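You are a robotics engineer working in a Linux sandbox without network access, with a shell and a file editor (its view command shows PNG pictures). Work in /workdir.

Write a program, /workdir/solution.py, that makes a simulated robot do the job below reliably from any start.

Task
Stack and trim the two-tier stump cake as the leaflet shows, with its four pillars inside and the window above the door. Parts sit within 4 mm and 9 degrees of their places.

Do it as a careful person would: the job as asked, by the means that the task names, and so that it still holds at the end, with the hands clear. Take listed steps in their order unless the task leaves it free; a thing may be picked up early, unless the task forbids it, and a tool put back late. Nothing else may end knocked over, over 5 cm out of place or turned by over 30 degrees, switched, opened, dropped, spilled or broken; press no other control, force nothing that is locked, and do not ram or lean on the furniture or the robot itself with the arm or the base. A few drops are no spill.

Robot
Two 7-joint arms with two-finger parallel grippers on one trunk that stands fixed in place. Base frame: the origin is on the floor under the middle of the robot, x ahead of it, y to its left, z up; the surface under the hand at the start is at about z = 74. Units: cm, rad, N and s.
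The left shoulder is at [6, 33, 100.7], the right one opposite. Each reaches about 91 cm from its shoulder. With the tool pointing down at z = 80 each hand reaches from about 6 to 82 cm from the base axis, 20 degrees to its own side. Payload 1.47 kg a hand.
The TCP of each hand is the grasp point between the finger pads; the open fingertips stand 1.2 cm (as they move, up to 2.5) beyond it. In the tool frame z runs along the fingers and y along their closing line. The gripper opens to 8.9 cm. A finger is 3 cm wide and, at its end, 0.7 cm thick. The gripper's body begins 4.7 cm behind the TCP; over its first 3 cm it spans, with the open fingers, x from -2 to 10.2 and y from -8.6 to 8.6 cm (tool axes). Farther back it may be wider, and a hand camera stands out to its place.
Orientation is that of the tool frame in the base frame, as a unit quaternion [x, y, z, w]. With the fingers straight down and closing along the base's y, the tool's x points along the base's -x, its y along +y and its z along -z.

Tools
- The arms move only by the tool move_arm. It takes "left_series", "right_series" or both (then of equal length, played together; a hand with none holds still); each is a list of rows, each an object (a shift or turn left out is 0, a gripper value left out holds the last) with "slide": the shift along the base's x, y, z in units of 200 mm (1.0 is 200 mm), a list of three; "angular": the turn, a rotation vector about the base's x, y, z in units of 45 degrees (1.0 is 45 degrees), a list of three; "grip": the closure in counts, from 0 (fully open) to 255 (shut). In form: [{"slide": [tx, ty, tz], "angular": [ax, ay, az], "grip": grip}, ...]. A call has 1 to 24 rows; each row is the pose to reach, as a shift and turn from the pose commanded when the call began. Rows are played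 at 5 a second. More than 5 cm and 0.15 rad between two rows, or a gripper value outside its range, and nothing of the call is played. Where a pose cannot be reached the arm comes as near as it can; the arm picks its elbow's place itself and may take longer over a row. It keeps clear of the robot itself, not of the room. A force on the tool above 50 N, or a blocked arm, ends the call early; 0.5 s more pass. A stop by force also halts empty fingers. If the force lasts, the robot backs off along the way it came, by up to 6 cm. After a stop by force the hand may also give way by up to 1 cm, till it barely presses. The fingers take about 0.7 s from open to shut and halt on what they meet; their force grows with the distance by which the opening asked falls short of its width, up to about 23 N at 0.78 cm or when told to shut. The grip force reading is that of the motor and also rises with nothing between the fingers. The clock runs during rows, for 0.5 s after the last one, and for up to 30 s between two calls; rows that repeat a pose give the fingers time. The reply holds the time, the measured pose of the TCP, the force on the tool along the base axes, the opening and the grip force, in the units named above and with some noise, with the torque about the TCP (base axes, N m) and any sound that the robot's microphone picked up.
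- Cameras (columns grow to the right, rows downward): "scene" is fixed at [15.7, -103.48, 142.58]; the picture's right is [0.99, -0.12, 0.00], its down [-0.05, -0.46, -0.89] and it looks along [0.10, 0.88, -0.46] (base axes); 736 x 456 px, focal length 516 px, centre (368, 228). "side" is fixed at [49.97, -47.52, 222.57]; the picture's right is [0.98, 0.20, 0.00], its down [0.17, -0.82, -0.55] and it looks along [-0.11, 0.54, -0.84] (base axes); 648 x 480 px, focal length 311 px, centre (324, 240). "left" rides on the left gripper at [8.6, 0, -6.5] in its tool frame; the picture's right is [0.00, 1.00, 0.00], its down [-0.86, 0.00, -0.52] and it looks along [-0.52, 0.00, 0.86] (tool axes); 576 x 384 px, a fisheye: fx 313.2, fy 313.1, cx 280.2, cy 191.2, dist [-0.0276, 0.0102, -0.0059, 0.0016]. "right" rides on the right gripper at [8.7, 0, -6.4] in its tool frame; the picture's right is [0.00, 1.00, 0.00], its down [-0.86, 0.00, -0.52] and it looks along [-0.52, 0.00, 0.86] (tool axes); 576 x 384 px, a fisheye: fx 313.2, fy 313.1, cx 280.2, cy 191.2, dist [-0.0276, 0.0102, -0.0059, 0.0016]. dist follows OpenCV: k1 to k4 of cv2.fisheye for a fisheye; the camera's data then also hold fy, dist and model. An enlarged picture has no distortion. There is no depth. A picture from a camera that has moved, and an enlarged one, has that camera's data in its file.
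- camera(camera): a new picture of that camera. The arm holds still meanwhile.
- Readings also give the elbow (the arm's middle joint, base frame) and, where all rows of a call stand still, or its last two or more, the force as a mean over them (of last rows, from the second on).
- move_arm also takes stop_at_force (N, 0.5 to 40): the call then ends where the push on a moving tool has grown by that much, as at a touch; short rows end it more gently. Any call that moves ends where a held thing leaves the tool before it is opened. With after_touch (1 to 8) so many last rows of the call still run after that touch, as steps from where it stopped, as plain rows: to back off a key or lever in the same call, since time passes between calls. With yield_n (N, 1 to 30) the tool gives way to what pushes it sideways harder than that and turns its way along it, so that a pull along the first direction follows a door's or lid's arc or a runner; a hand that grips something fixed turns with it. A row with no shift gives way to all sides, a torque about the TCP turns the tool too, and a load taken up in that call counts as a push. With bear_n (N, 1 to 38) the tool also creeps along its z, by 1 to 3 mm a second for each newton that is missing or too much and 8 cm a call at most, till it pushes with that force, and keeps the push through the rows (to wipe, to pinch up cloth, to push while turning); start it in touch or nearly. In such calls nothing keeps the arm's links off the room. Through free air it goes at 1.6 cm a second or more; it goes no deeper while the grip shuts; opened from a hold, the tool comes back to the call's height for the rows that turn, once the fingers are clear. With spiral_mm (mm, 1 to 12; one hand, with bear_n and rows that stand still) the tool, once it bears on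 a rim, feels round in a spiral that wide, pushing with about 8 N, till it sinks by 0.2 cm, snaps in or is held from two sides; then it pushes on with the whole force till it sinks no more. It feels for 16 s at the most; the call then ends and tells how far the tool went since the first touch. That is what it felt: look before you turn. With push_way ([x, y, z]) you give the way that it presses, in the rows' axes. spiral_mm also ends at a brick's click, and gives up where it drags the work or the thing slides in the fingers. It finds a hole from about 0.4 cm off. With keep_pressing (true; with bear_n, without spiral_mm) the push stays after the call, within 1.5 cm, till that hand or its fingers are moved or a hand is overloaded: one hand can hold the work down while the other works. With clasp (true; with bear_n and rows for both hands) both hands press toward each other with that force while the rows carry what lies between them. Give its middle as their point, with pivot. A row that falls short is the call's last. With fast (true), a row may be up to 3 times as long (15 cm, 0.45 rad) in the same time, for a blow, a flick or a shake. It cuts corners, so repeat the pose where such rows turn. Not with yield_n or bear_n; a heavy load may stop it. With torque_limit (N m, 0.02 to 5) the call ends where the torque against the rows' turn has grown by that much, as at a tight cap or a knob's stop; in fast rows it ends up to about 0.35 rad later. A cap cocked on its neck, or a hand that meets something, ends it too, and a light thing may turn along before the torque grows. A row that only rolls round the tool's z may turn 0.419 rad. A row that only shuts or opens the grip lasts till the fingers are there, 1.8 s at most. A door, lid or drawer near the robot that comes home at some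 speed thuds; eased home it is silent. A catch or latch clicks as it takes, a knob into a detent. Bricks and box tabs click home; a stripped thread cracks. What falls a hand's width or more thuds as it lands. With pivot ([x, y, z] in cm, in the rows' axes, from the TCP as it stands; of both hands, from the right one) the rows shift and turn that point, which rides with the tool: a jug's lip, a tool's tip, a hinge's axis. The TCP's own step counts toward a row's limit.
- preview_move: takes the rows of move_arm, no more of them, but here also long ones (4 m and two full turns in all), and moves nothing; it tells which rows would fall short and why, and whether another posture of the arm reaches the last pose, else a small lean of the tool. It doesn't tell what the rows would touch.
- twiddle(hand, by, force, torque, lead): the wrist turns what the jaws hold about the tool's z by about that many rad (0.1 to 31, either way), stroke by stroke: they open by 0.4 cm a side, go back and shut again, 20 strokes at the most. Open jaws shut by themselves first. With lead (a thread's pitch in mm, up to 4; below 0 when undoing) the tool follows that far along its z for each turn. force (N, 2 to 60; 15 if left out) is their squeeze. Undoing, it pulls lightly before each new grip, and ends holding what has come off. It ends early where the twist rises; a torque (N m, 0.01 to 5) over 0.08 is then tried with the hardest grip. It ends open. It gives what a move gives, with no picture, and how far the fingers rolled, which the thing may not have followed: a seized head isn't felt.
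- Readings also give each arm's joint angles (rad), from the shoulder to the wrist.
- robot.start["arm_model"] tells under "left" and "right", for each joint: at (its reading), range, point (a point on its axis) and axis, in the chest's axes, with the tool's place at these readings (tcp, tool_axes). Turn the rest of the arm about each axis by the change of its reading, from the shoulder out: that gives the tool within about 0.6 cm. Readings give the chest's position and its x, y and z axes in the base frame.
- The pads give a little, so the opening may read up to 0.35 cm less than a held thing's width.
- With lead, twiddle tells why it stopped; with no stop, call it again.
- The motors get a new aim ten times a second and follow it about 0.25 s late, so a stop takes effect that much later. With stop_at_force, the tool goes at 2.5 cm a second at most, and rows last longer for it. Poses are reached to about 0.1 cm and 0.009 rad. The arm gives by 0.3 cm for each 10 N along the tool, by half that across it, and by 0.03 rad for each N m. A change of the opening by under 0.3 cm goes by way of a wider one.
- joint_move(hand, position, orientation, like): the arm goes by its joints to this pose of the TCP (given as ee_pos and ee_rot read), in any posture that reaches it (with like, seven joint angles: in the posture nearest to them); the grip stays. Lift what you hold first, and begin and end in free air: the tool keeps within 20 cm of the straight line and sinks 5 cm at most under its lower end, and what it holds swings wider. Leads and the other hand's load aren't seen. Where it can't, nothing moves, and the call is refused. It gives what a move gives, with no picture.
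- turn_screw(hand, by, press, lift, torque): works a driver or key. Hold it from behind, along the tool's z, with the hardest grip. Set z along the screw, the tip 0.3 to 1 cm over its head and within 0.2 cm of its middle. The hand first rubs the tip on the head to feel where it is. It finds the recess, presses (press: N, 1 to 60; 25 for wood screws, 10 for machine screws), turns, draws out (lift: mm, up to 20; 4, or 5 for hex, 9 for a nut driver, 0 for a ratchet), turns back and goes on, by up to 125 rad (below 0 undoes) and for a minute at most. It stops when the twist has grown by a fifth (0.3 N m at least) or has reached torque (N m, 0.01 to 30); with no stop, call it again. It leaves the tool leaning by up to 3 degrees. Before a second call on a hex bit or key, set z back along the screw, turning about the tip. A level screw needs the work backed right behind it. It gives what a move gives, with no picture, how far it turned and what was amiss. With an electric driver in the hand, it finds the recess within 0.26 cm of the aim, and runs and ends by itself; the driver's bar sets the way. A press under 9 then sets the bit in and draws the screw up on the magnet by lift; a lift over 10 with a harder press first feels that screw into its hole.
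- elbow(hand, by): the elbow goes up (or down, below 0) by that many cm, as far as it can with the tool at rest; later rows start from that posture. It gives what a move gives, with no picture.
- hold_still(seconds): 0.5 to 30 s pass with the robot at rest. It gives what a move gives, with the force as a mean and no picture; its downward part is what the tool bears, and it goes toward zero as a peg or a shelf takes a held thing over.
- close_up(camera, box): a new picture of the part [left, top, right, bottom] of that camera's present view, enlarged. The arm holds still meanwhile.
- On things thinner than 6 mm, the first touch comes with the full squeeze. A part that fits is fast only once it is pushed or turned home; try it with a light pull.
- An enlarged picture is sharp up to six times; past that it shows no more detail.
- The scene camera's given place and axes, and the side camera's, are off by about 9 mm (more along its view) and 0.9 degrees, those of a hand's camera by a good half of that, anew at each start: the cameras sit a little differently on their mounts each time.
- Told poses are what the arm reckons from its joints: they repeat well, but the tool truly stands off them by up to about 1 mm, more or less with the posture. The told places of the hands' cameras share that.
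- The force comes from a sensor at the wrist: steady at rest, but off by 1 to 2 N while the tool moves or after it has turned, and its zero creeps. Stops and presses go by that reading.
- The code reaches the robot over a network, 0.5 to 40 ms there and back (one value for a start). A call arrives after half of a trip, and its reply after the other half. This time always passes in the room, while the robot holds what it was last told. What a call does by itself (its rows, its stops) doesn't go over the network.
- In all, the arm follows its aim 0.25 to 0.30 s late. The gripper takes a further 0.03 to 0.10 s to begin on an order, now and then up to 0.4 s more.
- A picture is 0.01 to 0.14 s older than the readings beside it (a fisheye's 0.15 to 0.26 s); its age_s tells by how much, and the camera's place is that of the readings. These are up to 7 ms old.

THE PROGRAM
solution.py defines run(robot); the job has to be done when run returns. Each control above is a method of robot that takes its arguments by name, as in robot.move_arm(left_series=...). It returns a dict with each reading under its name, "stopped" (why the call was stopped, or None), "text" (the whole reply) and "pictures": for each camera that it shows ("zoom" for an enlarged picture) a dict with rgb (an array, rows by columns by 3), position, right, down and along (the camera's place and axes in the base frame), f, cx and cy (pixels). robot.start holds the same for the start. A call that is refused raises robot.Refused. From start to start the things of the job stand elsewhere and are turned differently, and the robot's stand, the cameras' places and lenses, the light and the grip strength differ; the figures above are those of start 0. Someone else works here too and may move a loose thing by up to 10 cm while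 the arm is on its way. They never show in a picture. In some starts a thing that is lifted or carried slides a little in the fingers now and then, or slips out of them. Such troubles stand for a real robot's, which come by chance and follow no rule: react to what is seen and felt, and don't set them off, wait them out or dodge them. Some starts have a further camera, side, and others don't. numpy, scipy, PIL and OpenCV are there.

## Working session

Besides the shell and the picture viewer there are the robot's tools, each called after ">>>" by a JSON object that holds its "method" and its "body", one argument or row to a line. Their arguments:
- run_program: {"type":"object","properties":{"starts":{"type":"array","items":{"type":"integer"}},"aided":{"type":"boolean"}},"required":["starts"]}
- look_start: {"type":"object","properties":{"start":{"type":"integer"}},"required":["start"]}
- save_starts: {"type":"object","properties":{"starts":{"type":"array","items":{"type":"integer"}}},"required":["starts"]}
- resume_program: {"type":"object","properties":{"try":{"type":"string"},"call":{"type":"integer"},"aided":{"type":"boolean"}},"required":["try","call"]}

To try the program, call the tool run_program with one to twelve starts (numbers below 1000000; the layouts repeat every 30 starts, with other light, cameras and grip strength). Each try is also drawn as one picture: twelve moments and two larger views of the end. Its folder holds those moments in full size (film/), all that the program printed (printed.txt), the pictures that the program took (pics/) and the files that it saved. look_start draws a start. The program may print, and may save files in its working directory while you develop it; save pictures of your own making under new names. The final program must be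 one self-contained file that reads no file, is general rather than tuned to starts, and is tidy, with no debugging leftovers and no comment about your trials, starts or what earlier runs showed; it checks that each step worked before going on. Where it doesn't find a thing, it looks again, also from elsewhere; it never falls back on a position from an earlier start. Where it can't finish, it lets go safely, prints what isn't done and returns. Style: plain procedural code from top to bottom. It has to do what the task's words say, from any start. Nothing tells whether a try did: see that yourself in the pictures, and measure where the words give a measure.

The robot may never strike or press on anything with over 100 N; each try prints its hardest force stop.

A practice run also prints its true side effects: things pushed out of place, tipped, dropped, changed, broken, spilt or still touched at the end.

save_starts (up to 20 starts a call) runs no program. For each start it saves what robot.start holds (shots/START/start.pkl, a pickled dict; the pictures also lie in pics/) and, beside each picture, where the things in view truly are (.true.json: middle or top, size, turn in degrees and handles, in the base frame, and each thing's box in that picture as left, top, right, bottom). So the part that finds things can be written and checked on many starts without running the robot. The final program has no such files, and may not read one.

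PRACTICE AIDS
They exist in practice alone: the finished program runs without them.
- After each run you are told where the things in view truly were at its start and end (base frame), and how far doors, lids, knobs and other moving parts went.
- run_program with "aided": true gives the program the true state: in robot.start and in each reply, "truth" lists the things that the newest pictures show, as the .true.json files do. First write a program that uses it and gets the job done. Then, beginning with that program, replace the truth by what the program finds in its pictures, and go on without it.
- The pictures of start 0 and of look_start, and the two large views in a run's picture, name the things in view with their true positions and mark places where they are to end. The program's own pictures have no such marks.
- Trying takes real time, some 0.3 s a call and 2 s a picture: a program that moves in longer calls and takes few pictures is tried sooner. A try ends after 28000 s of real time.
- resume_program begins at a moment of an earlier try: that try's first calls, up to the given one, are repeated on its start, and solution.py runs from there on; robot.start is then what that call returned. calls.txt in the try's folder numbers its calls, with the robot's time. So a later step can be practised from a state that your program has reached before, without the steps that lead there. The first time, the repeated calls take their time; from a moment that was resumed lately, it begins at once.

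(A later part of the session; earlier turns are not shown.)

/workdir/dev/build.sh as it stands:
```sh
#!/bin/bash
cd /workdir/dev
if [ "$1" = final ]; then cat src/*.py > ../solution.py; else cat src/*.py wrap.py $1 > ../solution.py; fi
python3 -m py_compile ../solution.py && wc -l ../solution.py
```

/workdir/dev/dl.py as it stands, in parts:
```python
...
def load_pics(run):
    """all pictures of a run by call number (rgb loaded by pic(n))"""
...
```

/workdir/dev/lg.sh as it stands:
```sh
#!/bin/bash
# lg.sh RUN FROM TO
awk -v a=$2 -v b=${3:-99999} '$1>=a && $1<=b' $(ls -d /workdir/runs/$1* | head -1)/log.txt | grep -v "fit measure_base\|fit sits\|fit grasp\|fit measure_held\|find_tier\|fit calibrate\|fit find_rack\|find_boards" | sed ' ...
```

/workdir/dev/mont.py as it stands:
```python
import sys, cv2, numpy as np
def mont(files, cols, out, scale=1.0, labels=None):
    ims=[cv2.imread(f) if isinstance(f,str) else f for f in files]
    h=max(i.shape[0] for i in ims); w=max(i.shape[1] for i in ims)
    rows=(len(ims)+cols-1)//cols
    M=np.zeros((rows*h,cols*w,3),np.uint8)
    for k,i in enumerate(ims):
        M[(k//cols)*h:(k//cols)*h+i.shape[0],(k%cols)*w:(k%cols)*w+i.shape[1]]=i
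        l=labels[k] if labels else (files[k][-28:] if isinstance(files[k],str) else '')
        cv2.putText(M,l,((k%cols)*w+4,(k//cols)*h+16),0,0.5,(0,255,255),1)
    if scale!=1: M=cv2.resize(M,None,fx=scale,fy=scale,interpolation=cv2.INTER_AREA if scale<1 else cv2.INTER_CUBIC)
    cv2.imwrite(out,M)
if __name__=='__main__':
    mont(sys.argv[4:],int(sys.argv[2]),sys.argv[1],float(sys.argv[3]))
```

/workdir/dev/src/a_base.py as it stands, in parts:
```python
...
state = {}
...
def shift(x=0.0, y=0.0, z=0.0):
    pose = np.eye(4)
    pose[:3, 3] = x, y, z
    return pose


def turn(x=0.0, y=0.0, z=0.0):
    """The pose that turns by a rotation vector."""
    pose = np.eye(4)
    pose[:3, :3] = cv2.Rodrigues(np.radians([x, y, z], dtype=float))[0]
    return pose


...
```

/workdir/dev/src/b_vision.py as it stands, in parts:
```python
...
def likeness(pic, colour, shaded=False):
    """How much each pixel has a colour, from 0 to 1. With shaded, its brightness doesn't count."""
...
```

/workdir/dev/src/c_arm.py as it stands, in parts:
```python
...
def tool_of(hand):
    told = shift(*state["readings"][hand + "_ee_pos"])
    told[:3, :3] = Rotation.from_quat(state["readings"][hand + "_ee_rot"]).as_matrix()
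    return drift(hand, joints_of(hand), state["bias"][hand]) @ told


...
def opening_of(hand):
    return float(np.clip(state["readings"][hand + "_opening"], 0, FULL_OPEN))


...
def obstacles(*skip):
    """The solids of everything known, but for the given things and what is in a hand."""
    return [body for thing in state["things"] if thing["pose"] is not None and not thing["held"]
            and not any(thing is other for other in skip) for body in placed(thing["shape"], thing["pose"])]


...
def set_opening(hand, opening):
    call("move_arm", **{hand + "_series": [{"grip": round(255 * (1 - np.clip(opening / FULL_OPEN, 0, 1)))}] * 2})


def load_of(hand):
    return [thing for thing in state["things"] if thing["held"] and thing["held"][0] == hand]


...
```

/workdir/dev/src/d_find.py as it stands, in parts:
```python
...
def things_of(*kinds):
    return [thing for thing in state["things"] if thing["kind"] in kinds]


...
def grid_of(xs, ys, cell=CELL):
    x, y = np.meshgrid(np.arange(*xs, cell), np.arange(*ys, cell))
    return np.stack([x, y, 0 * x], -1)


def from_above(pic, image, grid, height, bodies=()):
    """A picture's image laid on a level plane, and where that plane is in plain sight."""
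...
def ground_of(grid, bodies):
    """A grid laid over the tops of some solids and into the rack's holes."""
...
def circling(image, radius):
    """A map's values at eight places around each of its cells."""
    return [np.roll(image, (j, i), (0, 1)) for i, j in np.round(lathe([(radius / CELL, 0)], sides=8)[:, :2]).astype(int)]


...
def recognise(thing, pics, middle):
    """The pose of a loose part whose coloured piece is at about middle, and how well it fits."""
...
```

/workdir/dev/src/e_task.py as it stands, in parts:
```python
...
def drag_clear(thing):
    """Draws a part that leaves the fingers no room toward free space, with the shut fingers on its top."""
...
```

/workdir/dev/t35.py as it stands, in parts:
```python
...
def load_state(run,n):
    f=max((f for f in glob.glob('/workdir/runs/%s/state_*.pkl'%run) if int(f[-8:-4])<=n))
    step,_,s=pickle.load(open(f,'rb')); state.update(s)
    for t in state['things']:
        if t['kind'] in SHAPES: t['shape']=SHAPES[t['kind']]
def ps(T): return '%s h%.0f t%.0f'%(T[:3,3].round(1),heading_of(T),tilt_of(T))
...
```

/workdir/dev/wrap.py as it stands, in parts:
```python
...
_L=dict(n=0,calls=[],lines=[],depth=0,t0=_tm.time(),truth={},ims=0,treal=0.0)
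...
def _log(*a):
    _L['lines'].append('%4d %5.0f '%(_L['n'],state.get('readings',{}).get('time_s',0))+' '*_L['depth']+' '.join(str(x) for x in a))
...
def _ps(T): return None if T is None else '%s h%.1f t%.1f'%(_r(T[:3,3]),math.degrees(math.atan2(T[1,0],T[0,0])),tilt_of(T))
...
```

```bash
cd /workdir/dev; cat > t36.py <<'EOF'
from t35 import *
import dl
load_state('016_start7',110)
P=[t for t in things_of('pillar') if not t['done']]; th=P[0]; th['base']=None; th['pose']=shift(66.46,17.77,74.85)@turn(z=9.9-180)@turn(y=90)
print([(t['kind'],ps(t['pose'])) for t in things_of('cake','rack','room','board')])
def g(hands,choices):
    c=sorted(choices,key=lambda c:c[0]); print(len(c)); 
    for a,p in c[:8]: print(round(a,2),ps(p))
dl.go_to_best=g
t0=time.time(); drag_clear(th); print(time.time()-t0)
EOF
OMP_NUM_THREADS=1 python3 t36.py
cat > x_drop2.py <<'EOF'
_DROP={2,4,6,8,10,11,12,13,14}
_play0=play
def play(hand,rows,**o):
    if _sys._getframe(1).f_code.co_name=='glide' and load_of(hand) and _L['step'] in _DROP:
        t=load_of(hand)[0]; k=t['kind']; _DROP.discard(_L['step'])
        if 'rng' not in _L: _L['rng']=np.random.default_rng(int(abs(state['robot'].start['left_ee_pos'][0])*100))
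        n=int(_L['rng'].integers(1,min(len(rows),14)+1))
        _play0(hand,rows[:n]); w=opening_of(hand)
        set_opening(hand,w+1.0); set_opening(hand,max(0.2,w-0.6))
        _log('INJECTED drop',k,_ps(tool_of(hand)@t['held'][1])); return False
    return _play0(hand,rows,**o)
_fp1=fit_part
def fit_part(kind,base,seat):
    if not _fp1(kind,base,seat):
        t=max((t for t in things_of(kind) if not t['done']),key=lambda t:(t['pose'] is None,len(t['misses']))); t['done']=True
        if t['pose'] is None: t['pose']=shift(z=-100)
    return True
EOF
./build.sh x_drop2.py
```

```text
[('cake', '[51.8  3.8 84.2] h-90 t0'), ('room', '[68.3  3.8 74. ] h0 t0'), ('rack', '[57.7 31.4 74. ] h-93 t0'), ('board', '[43.3 30.2 74. ] h90 t0'), ('board', '[ 44.7 -25.2  74. ] h84 t0')]
16
2.67 [62.  17.  85.2] h-140 t180
2.67 [62.  17.  85.2] h40 t180
3.75 [62.  17.  85.2] h-150 t180
3.75 [62.  17.  85.2] h30 t180
4.56 [62.  17.  85.2] h-160 t180
4.67 [62.6 17.5 85. ] h-140 t160
5.08 [62.  17.  85.2] h-170 t180
5.18 [62.  17.  85.2] h170 t180
0.561551570892334
1833 ../solution.py
```

>>> {"method": "run_program", "body": {
  "starts": [7,5,8,9],
  "aided": true
}}

```text
start 7: the program ran to its end; ended at 2707 s after 1871 calls; force stops 0; side effects: stump toadstool on the floor; picture: runs/017_start7/film.png
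truly, at the start (base frame, cm): large stump tier middle [51.8, 3.6, 79.1], turned -90.0 degrees; cake pillar middle [60.9, 38.8, 79.1], turned -93.0 degrees; cake pillar middle [60.6, 33.6, 79.1], turned -93.0 degrees; cake pillar middle [60.4, 28.4, 79.1], turned -93.0 degrees; cake pillar middle [60.1, 23.2, 79.1], turned -93.0 degrees; small stump tier middle [58.1, -26.0, 80.6], turned -66.0 degrees; beeswax candle middle [55.1, 34.3, 78.2], turned -93.0 degrees; beeswax candle middle [54.8, 30.3, 78.2], turned -93.0 degrees; beeswax candle middle [54.6, 26.3, 78.2], turned -93.0 degrees; marzipan toadstool middle [34.4, 17.8, 75.0], turned 164.0 degrees; marzipan toadstool middle [41.4, 20.7, 75.0], turned 105.0 degrees; marzipan shelf fungus middle [33.9, -36.5, 74.7], turned 41.0 degrees; marzipan shelf fungus middle [39.5, -25.1, 75.5], turned 74.0 degrees; marzipan shelf fungus middle [33.8, -13.2, 74.7], turned 89.0 degrees; marzipan fairy door middle [56.4, 48.5, 76.6], turned -69.0 degrees; marble door board middle [43.2, 30.0, 74.4], turned -90.0 degrees
truly, at the end (base frame, cm): large stump tier middle [51.8, 3.6, 79.1], turned -90.0 degrees; cake pillar middle [55.9, 5.7, 79.8], turned -112.0 degrees; cake pillar middle [51.7, 1.5, 79.8], turned -1.0 degrees; cake pillar middle [51.7, 5.7, 79.8], turned -113.0 degrees; cake pillar middle [51.2, 18.9, 74.8], turned 73.0 degrees; small stump tier middle [53.8, 3.7, 87.0], turned -89.0 degrees; beeswax candle middle [52.4, 3.7, 92.4], turned 59.0 degrees; beeswax candle middle [54.2, 6.0, 92.4], turned 117.0 degrees; beeswax candle middle [54.2, 1.2, 92.4], turned 106.0 degrees; marzipan toadstool middle [46.3, 8.9, 85.1], turned 117.0 degrees; marzipan toadstool middle [22.1, 12.3, 1.0], turned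 -83.0 degrees; marzipan shelf fungus middle [45.1, 10.4, 80.4], turned -135.0 degrees; marzipan shelf fungus middle [48.1, -5.1, 78.2], turned -23.0 degrees; marzipan shelf fungus middle [45.0, -3.1, 81.0], turned -45.0 degrees; marzipan fairy door middle [42.5, 3.7, 77.8], turned -90.0 degrees; marble door board middle [43.2, 30.0, 74.4], turned -90.0 degrees
The cake is stacked and trimmed.
calls 1871 sim 2707 real 3012 robot 2693 flags 154 ['SOUND heard: thud', 'glide -> FALSE', 'free_move -> FAILED left to [49.59, 3.89, 104.17] h-0.0 t175', 'measure_base -> False ERR [-0.0, 0.17, -0.04] yaw -90/-90 ti']

start 5: the program ran to its end; ended at 2352 s after 1374 calls; force stops 0; side effects: none; picture: runs/017_start5/film.png
truly, at the start (base frame, cm): large stump tier middle [52.5, 11.1, 79.1], turned -92.0 degrees; cake pillar middle [63.8, 45.7, 79.1], turned -96.0 degrees; cake pillar middle [63.3, 40.5, 79.1], turned -96.0 degrees; cake pillar middle [62.8, 35.3, 79.1], turned -96.0 degrees; cake pillar middle [62.3, 30.2, 79.1], turned -96.0 degrees; small stump tier middle [60.8, -17.6, 80.6], turned -96.0 degrees; beeswax candle middle [57.8, 41.5, 78.2], turned -96.0 degrees; beeswax candle middle [57.4, 37.5, 78.2], turned -96.0 degrees; beeswax candle middle [57.0, 33.5, 78.2], turned -96.0 degrees; marzipan toadstool middle [47.7, 55.4, 75.0], turned -46.0 degrees; marzipan toadstool middle [44.4, 36.1, 75.8], turned -17.0 degrees; marzipan shelf fungus middle [35.5, -6.8, 75.1], turned 100.0 degrees; marzipan shelf fungus middle [34.6, -21.2, 75.2], turned 177.0 degrees; marzipan shelf fungus middle [61.6, -29.9, 74.7], turned -78.0 degrees; marzipan fairy door middle [37.9, 42.5, 75.9], turned 37.0 degrees; marble door board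 middle [43.0, 33.2, 74.4], turned -108.0 degrees
truly, at the end (base frame, cm): large stump tier middle [52.5, 11.1, 79.1], turned -92.0 degrees; cake pillar middle [56.6, 13.1, 79.8], turned -114.0 degrees; cake pillar middle [56.5, 8.9, 79.8], turned -57.0 degrees; cake pillar middle [52.5, 13.2, 79.8], turned -167.0 degrees; cake pillar middle [52.3, 9.0, 79.8], turned -154.0 degrees; small stump tier middle [54.5, 11.0, 87.0], turned -91.0 degrees; beeswax candle middle [53.2, 11.1, 92.4], turned -160.0 degrees; beeswax candle middle [54.8, 8.6, 92.4], turned 134.0 degrees; beeswax candle middle [55.0, 13.5, 92.4], turned -41.0 degrees; marzipan toadstool middle [46.6, 6.3, 85.1], turned -114.0 degrees; marzipan toadstool middle [47.2, 16.5, 85.1], turned 1.0 degrees; marzipan shelf fungus middle [46.0, 18.0, 80.4], turned -137.0 degrees; marzipan shelf fungus middle [45.6, 4.6, 81.0], turned -47.0 degrees; marzipan shelf fungus middle [48.5, 2.4, 78.2], turned -24.0 degrees; marzipan fairy door middle [50.1, 44.5, 75.9], turned -97.0 degrees; marble door board middle [43.0, 33.2, 74.4], turned -108.0 degrees
The cake is stacked and trimmed.
calls 1374 sim 2352 real 2487 robot 2036 flags 78 ['SOUND heard: thud', 'glide -> FALSE', 'free_move -> FAILED left to [50.38, 12.05, 104.35] h-30.0 t1', 'measure_base -> False ERR [-0.17, -0.21, -0.06] yaw -92/-92 ']

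start 8: the program ran to its end; ended at 1590 s after 993 calls; force stops 0; side effects: stump door broken; picture: runs/017_start8/film.png
truly, at the start (base frame, cm): large stump tier middle [58.9, 6.7, 79.1], turned -91.0 degrees; cake pillar middle [67.2, 42.2, 79.1], turned -86.0 degrees; cake pillar middle [67.6, 37.0, 79.1], turned -86.0 degrees; cake pillar middle [67.9, 31.8, 79.1], turned -86.0 degrees; cake pillar middle [68.2, 26.6, 79.1], turned -86.0 degrees; small stump tier middle [63.2, -20.4, 80.6], turned -98.0 degrees; beeswax candle middle [61.9, 37.1, 78.2], turned -86.0 degrees; beeswax candle middle [62.2, 33.1, 78.2], turned -86.0 degrees; beeswax candle middle [62.4, 29.1, 78.2], turned -86.0 degrees; marzipan toadstool middle [48.6, 26.7, 75.8], turned -120.0 degrees; marzipan toadstool middle [40.7, 27.2, 75.3], turned -129.0 degrees; marzipan shelf fungus middle [39.1, -25.9, 74.7], turned -29.0 degrees; marzipan shelf fungus middle [43.3, -12.0, 75.5], turned 173.0 degrees; marzipan shelf fungus middle [50.2, -34.4, 75.5], turned -140.0 degrees; marzipan fairy door middle [45.3, 41.3, 76.6], turned 80.0 degrees; marble door board middle [48.6, 28.9, 74.4], turned -109.0 degrees
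truly, at the end (base frame, cm): large stump tier middle [58.9, 6.7, 79.1], turned -91.0 degrees; cake pillar middle [63.1, 8.7, 79.8], turned -120.0 degrees; cake pillar middle [63.0, 4.6, 79.8], turned 67.0 degrees; cake pillar middle [58.9, 8.9, 79.8], turned -61.0 degrees; cake pillar middle [58.8, 4.7, 79.8], turned -88.0 degrees; small stump tier middle [61.0, 6.7, 87.0], turned -91.0 degrees; beeswax candle middle [65.5, 24.2, 80.5], turned -46.0 degrees; beeswax candle middle [62.2, 33.1, 78.2], turned -86.0 degrees; beeswax candle middle [59.6, 6.7, 92.4], turned -120.0 degrees; marzipan toadstool middle [53.4, 12.0, 85.1], turned 104.0 degrees; marzipan toadstool middle [53.2, 1.8, 85.1], turned -31.0 degrees; marzipan shelf fungus middle [52.3, 13.5, 80.4], turned -136.0 degrees; marzipan shelf fungus middle [52.1, 0.1, 81.0], turned -46.0 degrees; marzipan shelf fungus middle [55.1, -2.0, 78.2], turned -24.0 degrees; marzipan fairy door middle [49.4, 6.9, 77.8], turned -91.0 degrees
The cake is stacked and trimmed.
calls 993 sim 1590 real 1686 robot 1445 flags 77 ['glide -> FALSE', 'free_move -> FAILED left to [56.86, 7.77, 104.33] h-30.0 t17', 'measure_base -> False ERR [-0.08, -0.03, -0.01] yaw -91/-91 ', 'insert -> FALSE']

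start 9: the program ran to its end; ended at 2131 s after 1138 calls; force stops 0; side effects: none; picture: runs/017_start9/film.png
truly, at the start (base frame, cm): large stump tier middle [59.0, 9.9, 79.1], turned -96.0 degrees; cake pillar middle [63.5, 50.8, 79.1], turned -86.0 degrees; cake pillar middle [63.9, 45.6, 79.1], turned -86.0 degrees; cake pillar middle [64.2, 40.4, 79.1], turned -86.0 degrees; cake pillar middle [64.6, 35.2, 79.1], turned -86.0 degrees; small stump tier middle [60.0, -20.3, 80.6], turned -72.0 degrees; beeswax candle middle [58.2, 45.6, 78.2], turned -86.0 degrees; beeswax candle middle [58.5, 41.6, 78.2], turned -86.0 degrees; beeswax candle middle [58.8, 37.6, 78.2], turned -86.0 degrees; marzipan toadstool middle [70.3, 27.4, 75.0], turned 94.0 degrees; marzipan toadstool middle [75.0, 43.0, 75.0], turned -108.0 degrees; marzipan shelf fungus middle [46.1, -38.3, 74.7], turned -41.0 degrees; marzipan shelf fungus middle [38.8, 4.9, 74.7], turned -88.0 degrees; marzipan shelf fungus middle [57.3, -36.9, 74.7], turned 178.0 degrees; marzipan fairy door middle [39.7, 15.9, 76.6], turned -176.0 degrees; marble door board middle [48.2, 35.0, 74.4], turned -90.0 degrees
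truly, at the end (base frame, cm): large stump tier middle [59.0, 9.9, 79.1], turned -96.0 degrees; cake pillar middle [63.2, 11.5, 79.8], turned -122.0 degrees; cake pillar middle [62.8, 7.4, 79.8], turned -73.0 degrees; cake pillar middle [59.2, 11.9, 79.8], turned 177.0 degrees; cake pillar middle [58.6, 7.7, 79.8], turned -69.0 degrees; small stump tier middle [60.9, 9.6, 87.0], turned -96.0 degrees; beeswax candle middle [59.5, 9.7, 92.4], turned 82.0 degrees; beeswax candle middle [61.5, 12.0, 92.4], turned -124.0 degrees; beeswax candle middle [61.0, 7.2, 92.4], turned -68.0 degrees; marzipan toadstool middle [72.0, 22.9, 76.8], turned 148.0 degrees; marzipan toadstool middle [54.0, 15.6, 85.1], turned 24.0 degrees; marzipan shelf fungus middle [55.7, -11.3, 74.7], turned 137.0 degrees; marzipan shelf fungus middle [51.6, 3.9, 81.0], turned -51.0 degrees; marzipan shelf fungus middle [54.5, 1.5, 78.2], turned -28.0 degrees; marzipan fairy door middle [44.7, 23.7, 75.8], turned 122.0 degrees; marble door board middle [48.2, 35.0, 74.4], turned -90.0 degrees
The cake is stacked and trimmed.
calls 1138 sim 2131 real 2293 robot 1730 flags 74 ['SOUND heard: thud', 'glide -> FALSE', 'free_move -> FAILED left to [59.86, 11.5, 104.78] h-150.0 t1', 'measure_base -> False ERR [-0.04, 0.14, -0.02] yaw -96/-96 t']
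```

```bash
cd /workdir/dev; cat > lg2.sh <<'EOF'
#!/bin/bash
./lg.sh "$@" | grep -v "measure_base ->\|measure_held -> True\|insert -> FALSE\|glide -> FALSE\|find_rack\|stop touch\|feel_in -> in\|push_home -> True\|recognise.* n[134]$\|calibrate\|cost \|find_leaflet\|fit hole" | cut -c1-150
EOF
chmod +x lg2.sh; ./lg2.sh 017_start7 95 760
```

```text
 101 154 sits -> home [-0.05, -0.07, 0.12, 0.1, -0.0, 0.0] ERR [0.05, 0.13, 0.06] yaw -105/-105 tilt 0/0
 101 154 fit_part === pillar
 101 154 plan_for -> left fam0 c1.7 final True w3.0 pick [60.69, 33.81, 84.51] h-2.9 t180.0 put [56.0, 1.66, 85.21] h-0.2 t180.0
 108 166 grasp -> True open 1.80 gf 19.5 at [60.58, 33.78, 74.47] h-92.9 t0.1 ERR [-0.02, 0.18, -0.06] yaw -93/-93 tilt 0/0
 113 174 SOUND heard: thud
 114 176 INJECTED drop pillar [54.06, 11.53, 91.98] h-90.7 t3.7
 114 176 free_move -> FAILED left to [49.59, 3.89, 104.17] h-0.0 t175.0 from [54.72, 11.64, 101.96] h-0.6 t176.3
 118 181 take_stock 
 138 206 recognise -> fungus [39.66, -24.94, 75.59] h73.8 t1.0 0.43 n5
 138 206 recognise -> fungus [34.11, -36.2, 74.68] h41.7 t5.9 0.33 n5
 147 235 REFUSED joint_move it found no way there; nothing moved
 148 238 free_move -> FAILED left to [13.4, -37.43, 85.58] h120.0 t158.0 from [22.39, -34.44, 88.16] h136.2 t159.2
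 149 238 REFUSED joint_move it found no way there; nothing moved
 150 240 free_move -> FAILED left to [17.1, -34.55, 84.47] h-120.0 t165.0 from [21.54, -33.98, 86.73] h155.0 t163.1
 151 240 REFUSED joint_move it found no way there; nothing moved
 152 241 free_move -> FAILED left to [12.66, -38.17, 85.58] h150.0 t158.0 from [21.55, -33.98, 86.73] h155.0 t163.1
 153 241 REFUSED joint_move it found no way there; nothing moved
 154 242 free_move -> FAILED left to [14.42, -33.83, 84.47] h-90.0 t165.0 from [21.55, -33.98, 86.73] h155.0 t163.1
 160 248 REFUSED joint_move it found no way there; nothing moved
 163 254 inspect -> FALSE
 167 260 REFUSED joint_move it found no way there; nothing moved
 168 264 free_move -> FAILED right to [10.75, 33.4, 87.0] h-30.0 t175.0 from [19.06, 30.36, 90.27] h-34.2 t174.9
 169 264 REFUSED joint_move it found no way there; nothing moved
 170 264 free_move -> FAILED right to [11.28, 33.93, 87.0] h-60.0 t175.0 from [19.07, 30.35, 90.26] h-34.2 t174.9
 171 264 REFUSED joint_move it found no way there; nothing moved
 173 265 REFUSED move_arm row 1 steps farther than a row can; nothing moved
 173 265 swing -> FALSE
 173 265 free_move -> FAILED right to [13.46, 32.68, 87.0] h180.0 t175.0 from [19.07, 30.36, 90.26] h-34.2 t174.9
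 174 265 REFUSED joint_move it found no way there; nothing moved
 175 266 free_move -> FAILED right to [10.56, 32.68, 87.0] h-0.0 t175.0 from [19.07, 30.35, 90.26] h-34.2 t174.9
 176 266 REFUSED joint_move it found no way there; nothing moved
 178 267 REFUSED move_arm row 1 steps farther than a row can; nothing moved
 178 267 swing -> FALSE
 178 267 free_move -> FAILED right to [13.27, 33.4, 87.0] h-150.0 t175.0 from [19.08, 30.35, 90.26] h-34.2 t174.9
 179 267 REFUSED joint_move it found no way there; nothing moved
 181 268 REFUSED move_arm row 1 steps farther than a row can; nothing moved
 181 268 swing -> FALSE
 181 268 free_move -> FAILED right to [13.27, 31.95, 87.0] h150.0 t175.0 from [19.08, 30.35, 90.26] h-34.2 t174.9
 181 268 go_to_best -> FAILED
 181 268 inspect -> FALSE
 189 280 recognise -> pillar [63.16, -23.51, 78.64] h171.2 t94.2 0.37 n2
 192 284 inspect -> FALSE
 192 284 take_stock 
 214 313 recognise -> toadstool [34.07, 17.0, 74.95] h-109.2 t75.5 0.37 n5
 226 347 inspect -> FALSE
 235 357 inspect -> FALSE
 243 369 REFUSED joint_move it found no way there; nothing moved
 244 371 free_move -> FAILED left to [8.94, -41.61, 86.14] h120.0 t158.0 from [23.73, -36.93, 90.41] h144.4 t159.8
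 245 371 REFUSED joint_move it found no way there; nothing moved
 246 372 free_move -> FAILED left to [9.96, -38.01, 85.03] h-90.0 t165.0 from [23.72, -36.93, 90.43] h144.4 t159.8
 247 372 REFUSED joint_move it found no way there; nothing moved
 248 373 free_move -> FAILED left to [12.64, -38.72, 85.03] h-120.0 t165.0 from [23.58, -37.01, 90.44] h144.9 t159.8
 249 373 REFUSED joint_move it found no way there; nothing moved
 251 374 REFUSED move_arm row 1 steps farther than a row can; nothing moved
 251 374 swing -> FALSE
 251 374 free_move -> FAILED left to [7.28, -38.72, 85.03] h-60.0 t165.0 from [23.59, -37.01, 90.44] h144.9 t159.8
 266 396 REFUSED joint_move it found no way there; nothing moved
 267 399 free_move -> FAILED left to [8.94, -41.61, 86.14] h120.0 t158.0 from [21.52, -37.87, 89.74] h133.0 t159.5
 273 407 REFUSED joint_move it found no way there; nothing moved
 274 410 free_move -> FAILED right to [14.34, -40.84, 100.84] h30.0 t175.0 from [15.57, -41.44, 102.58] h26.8 t175.5
 280 418 REFUSED joint_move it found no way there; nothing moved
 281 422 free_move -> FAILED left to [12.64, -38.72, 85.03] h-120.0 t165.0 from [18.09, -37.05, 86.89] h-119.3 t165.4
 290 435 inspect -> FALSE
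 290 435 take_stock 
 312 461 recognise -> fungus [39.58, -24.95, 75.46] h74.5 t1.4 0.47 n5
 321 487 inspect -> FALSE
 329 497 inspect -> FALSE
 337 506 inspect -> FALSE
 337 506 take_stock 
 359 536 recognise -> fungus [39.6, -24.96, 75.5] h74.2 t1.2 0.45 n5
 359 536 recognise -> fungus [34.06, -36.24, 74.61] h42.7 t6.0 0.31 n5
 362 556 REFUSED joint_move it found no way there; nothing moved
 363 559 free_move -> FAILED left to [10.51, -32.34, 87.17] h-0.0 t175.0 from [20.22, -29.44, 89.92] h0.1 t175.4
 364 559 REFUSED joint_move it found no way there; nothing moved
 366 561 REFUSED move_arm row 1 steps farther than a row can; nothing moved
 366 561 swing -> FALSE
 366 561 free_move -> FAILED left to [13.41, -32.34, 87.17] h180.0 t175.0 from [20.07, -29.68, 89.73] h-6.4 t175.3
 367 561 REFUSED joint_move it found no way there; nothing moved
 369 562 REFUSED move_arm row 1 steps farther than a row can; nothing moved
 369 562 swing -> FALSE
 369 562 free_move -> FAILED left to [13.22, -31.61, 87.17] h-150.0 t175.0 from [19.88, -29.88, 89.64] h-9.6 t175.6
 371 563 REFUSED joint_move it found no way there; nothing moved
 372 564 free_move -> FAILED left to [10.7, -31.61, 87.17] h-30.0 t175.0 from [19.89, -29.87, 89.65] h-9.6 t175.6
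 373 564 REFUSED joint_move it found no way there; nothing moved
 374 564 free_move -> FAILED left to [12.69, -31.08, 87.17] h-120.0 t175.0 from [19.89, -29.87, 89.65] h-9.6 t175.6
 375 564 REFUSED joint_move it found no way there; nothing moved
 376 565 free_move -> FAILED left to [11.23, -31.08, 87.17] h-60.0 t175.0 from [19.9, -29.87, 89.65] h-9.6 t175.6
 376 565 go_to_best -> FAILED
 376 565 inspect -> FALSE
 388 581 recognise -> pillar [60.78, -25.69, 77.03] h-122.5 t93.1 0.02 n2
 391 585 inspect -> FALSE
 400 597 recognise -> pillar [63.58, -28.86, 74.66] h164.6 t122.7 0.00 n2
 402 600 inspect -> FALSE
 402 600 locate -> FALSE
 402 600 fit_part -> FAILED
 402 600 fit_part === pillar
 402 600 plan_for -> left fam0 c1.7 final True w3.0 pick [60.38, 28.58, 84.51] h-2.9 t180.0 put [51.8, 5.88, 85.21] h-0.2 t180.0
 414 621 grasp -> True open 1.80 gf 19.5 at [60.34, 28.56, 74.47] h-92.9 t0.1 ERR [-0.06, 0.17, -0.06] yaw -93/-93 tilt 0/0
 456 666 feel_in -> FAILED
 498 707 feel_in -> FAILED
 499 707 set_down [60.34, 28.56, 74.47] h-92.9 t0.1
 510 726 plan_for -> left fam0 c1.7 final True w3.0 pick [60.12, 23.38, 84.51] h-2.9 t180.0 put [51.77, 5.88, 85.21] h-45.2 t180.0
 517 737 grasp -> True open 1.80 gf 19.3 at [60.06, 23.38, 74.47] h-92.9 t0.1 ERR [-0.05, 0.18, -0.06] yaw -93/-93 tilt 0/0
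 558 781 feel_in -> FAILED
 600 824 feel_in -> FAILED
 601 825 set_down [60.06, 23.38, 74.47] h-92.9 t0.1
 612 843 plan_for -> left fam0 c5.7 final True w3.0 pick [60.33, 28.55, 84.56] h-3.1 t179.8 put [51.76, 5.87, 85.22] h-0.1 t180.0
 619 854 grasp -> True open 1.80 gf 20.0 at [60.44, 28.54, 74.51] h-93.1 t0.2 ERR [0.03, 0.14, -0.01] yaw -93/-94 tilt 0/0
 661 899 feel_in -> FAILED
 703 940 feel_in -> FAILED
 704 941 set_down [60.44, 28.54, 74.51] h-93.1 t0.2
 715 960 plan_for -> left fam0 c5.7 final True w3.0 pick [60.07, 23.38, 84.58] h-137.8 t179.7 put [51.77, 5.88, 85.22] h-0.1 t180.0
 723 974 grasp -> True open 1.80 gf 19.3 at [60.1, 23.4, 74.54] h-92.8 t0.4 ERR [0.02, 0.12, 0.01] yaw -93/-94 tilt 0/0
```

```bash
cd /workdir/dev; cat > sv.py <<'EOF'
# sv.py RUN A B [scale] : montage of the pictures taken between two calls
from dl import *
pic,ns,calls=load_pics(sys.argv[1]); sel=[n for n in ns if int(sys.argv[2])<=n<=int(sys.argv[3])]
if len(sys.argv)>5: sel=[int(x) for x in sys.argv[5].split(',')]
ims=[]
for n in sel:
    im=cv2.imread(pic(n)['file']); im=cv2.resize(im,None,fx=384/im.shape[0],fy=384/im.shape[0],interpolation=cv2.INTER_AREA); ims.append(im)
mont(ims,3 if len(ims)>4 else len(ims) if len(ims)<4 else 2,'/workdir/pics/m1.png',float(sys.argv[4]) if len(sys.argv)>4 else 0.8,[str(n) for n in sel]); print(sel)
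EOF
python3 sv.py 017_start7 118 128 0.8
```

```text
[120, 123, 126]
```

View /workdir/pics/m1.png

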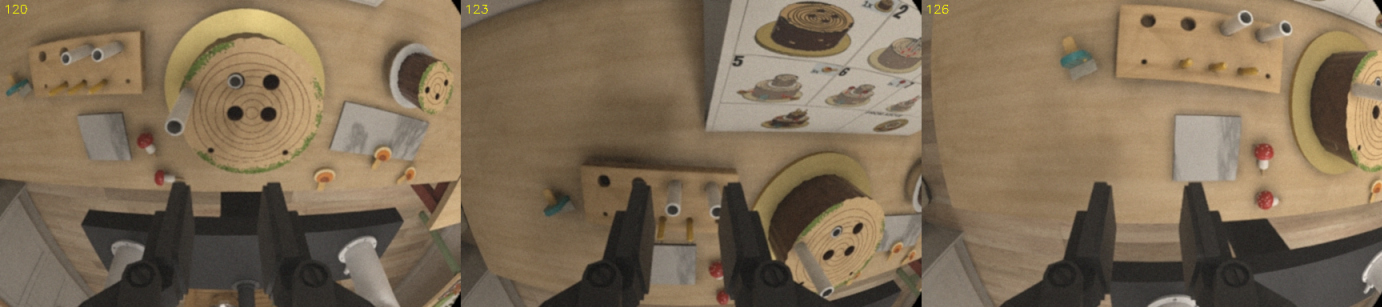

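```bash
cd /workdir/dev; cat > t37.py <<'EOF'
from t35 import *
run='017_start7'
load_state(run,118); pic,ns,calls=load_pics(run)
pics=[pic(n) for n in (120,123,126)]
P=[t for t in things_of('pillar') if not t['done']]; th=P[0]; th['base']=None; th['pose']=None
grid=grid_of((48,60),(5,17)); bodies=obstacles(); ground=ground_of(grid,bodies); ims=[]
for p in pics:
    white, seen = from_above(p, likeness(p, "white"), ground, 9.15, bodies)
    rgb=from_above(p,p['rgb'],ground,9.15)[0]
    bright = from_above(p, np.log(p["rgb"].mean(2) + 12), ground, 9.15)[0]
    rim, w = (circling(cv2.dilate(image, np.ones((2, 2))), 0.8) for image in (bright, white))
    score = ((np.min(rim, 0) - np.max(circling(bright, 0.25), 0)) / 0.6).clip(0, 1) * np.mean(w, 0)
    print(score.max(),ground.reshape(-1,3)[score.argmax()],seen.reshape(-1)[score.argmax()])
    ims+=[cv2.resize(x,None,fx=4,fy=4,interpolation=0) for x in (rgb[...,::-1].astype(np.uint8),cv2.cvtColor((white*255).astype(np.uint8),8),cv2.cvtColor((score*seen*255).astype(np.uint8),8))]
mont(ims,3,'/workdir/pics/m1.png',1)
EOF
OMP_NUM_THREADS=1 python3 t37.py; ./lg2.sh 017_start7 1200 | grep -v "REFUSED\|free_move\|swing\|recognise -> fung" | head -150 | cut -c1-130
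```

```text
0.999323 [54.4   11.8   84.159] True
0.5150611 [54.4   11.4   84.159] False
0.0 [48.    5.   84.16] False
1201 1666 recognise -> door [56.42, 48.61, 76.73] h-68.7 t0.7 0.93 n2
1201 1666 plan_for -> left fam24 c3.8 final False w5.0 pick [55.99, 48.47, 78.47] h21.3 t179.3 put [43.77, 47.52, 78.41] h90.0 t18
1208 1680 grasp -> True open 3.36 gf 16.7 at [56.41, 48.61, 76.74] h-68.9 t0.5 ERR [0.01, 0.11, 0.04] yaw -69/-69 tilt 0/0
1210 1682 set_down [43.77, 47.98, 76.68] h0.0 t0.0
1213 1687 INJECTED drop door [49.23, 48.7, 81.79] h-28.3 t0.2
1220 1695 recognise -> door [49.38, 48.71, 76.68] h-28.6 t0.4 0.90 n2
1220 1695 plan_for -> left fam2 c3.0 final True w5.0 pick [48.41, 46.93, 77.5] h-118.6 t170.4 put [40.44, 3.82, 78.78] h179.8 t170
1229 1713 grasp -> True open 3.36 gf 16.4 at [49.38, 48.77, 76.7] h-28.6 t0.7 ERR [-0.02, 0.16, -0.0] yaw -29/-29 tilt 1/0
1246 1741 sits -> home [-0.05, 0.01, 0.01, 0.0, 0.0, 0.1] ERR [-0.05, 0.19, 0.12] yaw -90/-90 tilt 0/0
1246 1741 fit_part === fungus
1257 1756 plan_for -> right fam44 c3.6 final True w6.0 pick [41.3, -25.52, 77.53] h-15.9 t176.3 put [47.51, -6.57, 80.35] h-112.2 
1265 1771 grasp -> True open 4.48 gf 12.8 at [39.47, -25.04, 75.33] h74.1 t0.2 ERR [0.09, 0.03, -0.02] yaw 74/74 tilt 0/0
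1282 1799 sits -> home [-0.02, 0.02, -0.07, 2.1, -0.1, -0.4] ERR [-0.01, 0.08, 0.04] yaw -23/-23 tilt 2/3
1282 1799 fit_part === fungus
1294 1816 plan_for -> left fam0 c2.1 final True w6.0 pick [35.53, -13.17, 76.55] h-0.8 t177.1 put [43.84, -4.2, 82.89] h-134.7 t17
1303 1834 grasp -> True open 4.48 gf 13.6 at [33.68, -13.08, 74.52] h89.3 t1.1 ERR [0.0, 0.11, -0.02] yaw 89/89 tilt 1/0
1308 1842 INJECTED drop fungus [44.48, -0.83, 93.4] h17.2 t1.9
1313 1850 take_stock 
1346 1902 plan_for -> left fam0 c3.4 final True w6.0 pick [45.13, -2.45, 86.74] h-73.2 t176.1 put [43.84, -4.2, 82.89] h-134.7 t17
1354 1917 grasp -> True open 4.52 gf 13.6 at [44.52, -0.61, 84.75] h17.5 t0.6 ERR [0.06, 0.17, -0.0] yaw 18/17 tilt 1/0
1371 1942 sits -> home [0.0, 0.09, -0.02, 2.3, 0.3, -0.0] ERR [0.04, 0.2, 0.03] yaw -45/-45 tilt 2/3
1371 1942 fit_part === fungus
1382 1957 plan_for -> right fam88 c6.3 final True w6.0 pick [35.16, -37.74, 76.99] h-49.3 t176.1 put [43.96, 11.67, 82.77] h134.3 
1390 1972 grasp -> True open 4.48 gf 13.2 at [33.89, -36.34, 74.59] h40.8 t0.3 ERR [0.07, 0.07, 0.04] yaw 41/41 tilt 0/0
1407 2001 sits -> home [0.01, -0.05, -0.06, 2.4, -0.6, 0.3] ERR [0.06, 0.2, 0.06] yaw -136/-135 tilt 2/3
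1407 2001 fit_part === toadstool
1419 2016 recognise -> toadstool [40.56, 20.61, 74.72] h-164.9 t73.5 0.91 n2
1419 2016 plan_for -> left fam48 c4.4 final True w4.4 pick [43.33, 21.36, 77.2] h-164.9 t156.5 put [44.98, 8.32, 87.71] h-150.3 t1
1427 2031 grasp -> True open 3.00 gf 13.3 at [40.63, 20.6, 74.72] h-165.1 t73.5 ERR [0.08, 0.13, -0.02] yaw -165/105 tilt 74/73
1431 2038 SOUND heard: thud
1432 2040 SOUND heard: thud
1432 2040 INJECTED drop toadstool [45.6, 3.8, 100.52] h-149.8 t28.4
1437 2046 take_stock 
1473 2102 recognise -> toadstool [34.11, 16.99, 74.64] h-105.8 t73.6 0.87 n2
1473 2102 plan_for -> left fam0 c2.6 final True w4.4 pick [34.99, 20.1, 77.02] h-105.8 t144.4 put [45.15, 8.42, 88.01] h-150.3 t14
1487 2125 grasp -> True open 3.00 gf 13.4 at [34.19, 17.0, 74.65] h-105.8 t73.7 ERR [0.03, 0.05, -0.09] yaw -106/164 tilt 74/73
1503 2148 sits -> home [0.03, 0.01, 0.02, 0.2, -2.4, 0.4] ERR [0.01, 0.12, 0.07] yaw -150/117 tilt 2/0
1503 2148 fit_part === toadstool
1514 2164 recognise -> toadstool [31.06, 12.66, 74.75] h85.3 t72.0 0.75 n2
1514 2164 plan_for -> left fam0 c3.1 final True w4.4 pick [30.8, 9.51, 77.21] h85.3 t146.0 put [44.7, -1.19, 88.0] h179.8 t142.0
1527 2192 grasp -> True open 3.00 gf 13.2 at [31.03, 12.69, 74.76] h86.1 t72.1 ERR [0.07, 0.11, 0.04] yaw 86/164 tilt 72/73
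1532 2201 SOUND heard: thud, thud
1533 2202 INJECTED drop toadstool [37.06, 8.21, 87.18] h-18.8 t49.4
1539 2212 take_stock 
1561 2243 take_stock 
1582 2269 take_stock 
1604 2297 take_stock 
1628 2330 locate -> FALSE
1628 2330 fit_part -> FAILED
1628 2330 fit_part === candle
1628 2330 plan_for -> left fam0 c0.0 final True w2.1 pick [55.16, 34.46, 81.94] h56.9 t180.0 put [52.41, 3.69, 96.23] h-178.3 t179
1639 2350 grasp -> True open 0.88 gf 16.9 at [55.02, 34.39, 74.47] h-93.1 t0.8 ERR [-0.05, 0.13, 0.02] yaw -93/-93 tilt 1/0
1644 2359 SOUND heard: thud
1645 2360 INJECTED drop candle [57.88, 26.67, 89.05] h-158.7 t0.5
1651 2371 take_stock 
1683 2417 fit measure_upright [-0.05, -0.04, -0.0, 0.0, -0.1, -0.7] sup 0.90
1683 2417 plan_for -> left fam0 c0.0 final True w2.1 pick [57.91, 26.76, 84.24] h14.3 t179.9 put [52.41, 3.69, 96.23] h-178.3 t179
1691 2429 grasp -> True open 0.92 gf 18.2 at [57.96, 26.74, 76.77] h-0.9 t0.1 ERR [0.05, 0.14, 0.02] yaw -1/-109 tilt 0/0
1708 2457 sits -> home [0.17, -0.02, 0.04, 0.7, -0.9, -0.5] ERR [-0.1, 0.13, 0.14] yaw 166/59 tilt 1/0
1708 2457 fit_part === candle
1708 2457 plan_for -> left fam0 c0.6 final True w2.1 pick [54.88, 30.46, 81.94] h57.0 t180.0 put [54.14, 6.15, 96.24] h-133.7 t179
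1718 2474 grasp -> True open 0.88 gf 21.7 at [54.82, 30.42, 74.47] h-93.0 t0.3 ERR [-0.07, 0.13, 0.02] yaw -93/-93 tilt 0/0
1723 2482 SOUND heard: thud
1724 2484 INJECTED drop candle [55.51, 19.08, 91.36] h-169.0 t2.8
1729 2492 take_stock 
1752 2520 recognise -> candle [56.06, 17.59, 72.29] h137.6 t3.4 0.26 n2
1761 2538 fit measure_upright [-0.17, -0.17, 0.06, -0.1, 0.0, -0.1] sup 0.85
1761 2538 plan_for -> left fam0 c0.6 final True w2.1 pick [55.61, 19.05, 81.5] h-0.1 t179.9 put [54.14, 6.15, 96.24] h-133.7 t179.
1768 2550 SOUND heard: thud
1769 2552 grasp -> True open 0.88 gf 21.6 at [55.69, 19.08, 74.03] h-0.0 t0.1 ERR [0.09, 0.18, 0.08] yaw -0/-108 tilt 0/0
1785 2577 sits -> home [0.14, 0.05, 0.05, 0.0, -0.9, 0.2] ERR [-0.04, 0.07, 0.17] yaw -134/117 tilt 1/0
1785 2577 fit_part === candle
1785 2577 plan_for -> left fam0 c0.2 final True w2.1 pick [54.7, 26.47, 81.94] h-2.9 t180.0 put [54.29, 1.34, 96.22] h-58.7 t179.7
1793 2590 grasp -> True open 0.92 gf 17.2 at [54.65, 26.47, 74.47] h-92.9 t0.3 ERR [0.02, 0.17, 0.02] yaw -93/-93 tilt 0/0
1797 2596 SOUND heard: thud
1798 2598 INJECTED drop candle [56.54, 13.85, 93.51] h-126.1 t2.5
1803 2604 take_stock 
1824 2631 recognise -> candle [56.82, 13.77, 75.33] h143.7 t0.3 0.62 n2
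1836 2654 inspect -> FALSE
1843 2663 fit measure_upright [0.04, 0.07, -0.14, 0.1, -0.3, -0.4] sup 0.83
1843 2663 plan_for -> left fam0 c2.4 final True w2.1 pick [56.75, 13.74, 82.67] h68.2 t180.0 put [54.29, 1.34, 96.22] h-58.7 t179.
1851 2675 grasp -> True open 0.92 gf 21.0 at [56.73, 13.8, 75.19] h142.8 t0.1 ERR [0.03, 0.2, 0.04] yaw 143/-128 tilt 0/0
1868 2702 sits -> home [-0.01, -0.18, 0.06, -0.9, -0.0, -0.8] ERR [0.17, 0.03, 0.16] yaw 15/106 tilt 1/0
```

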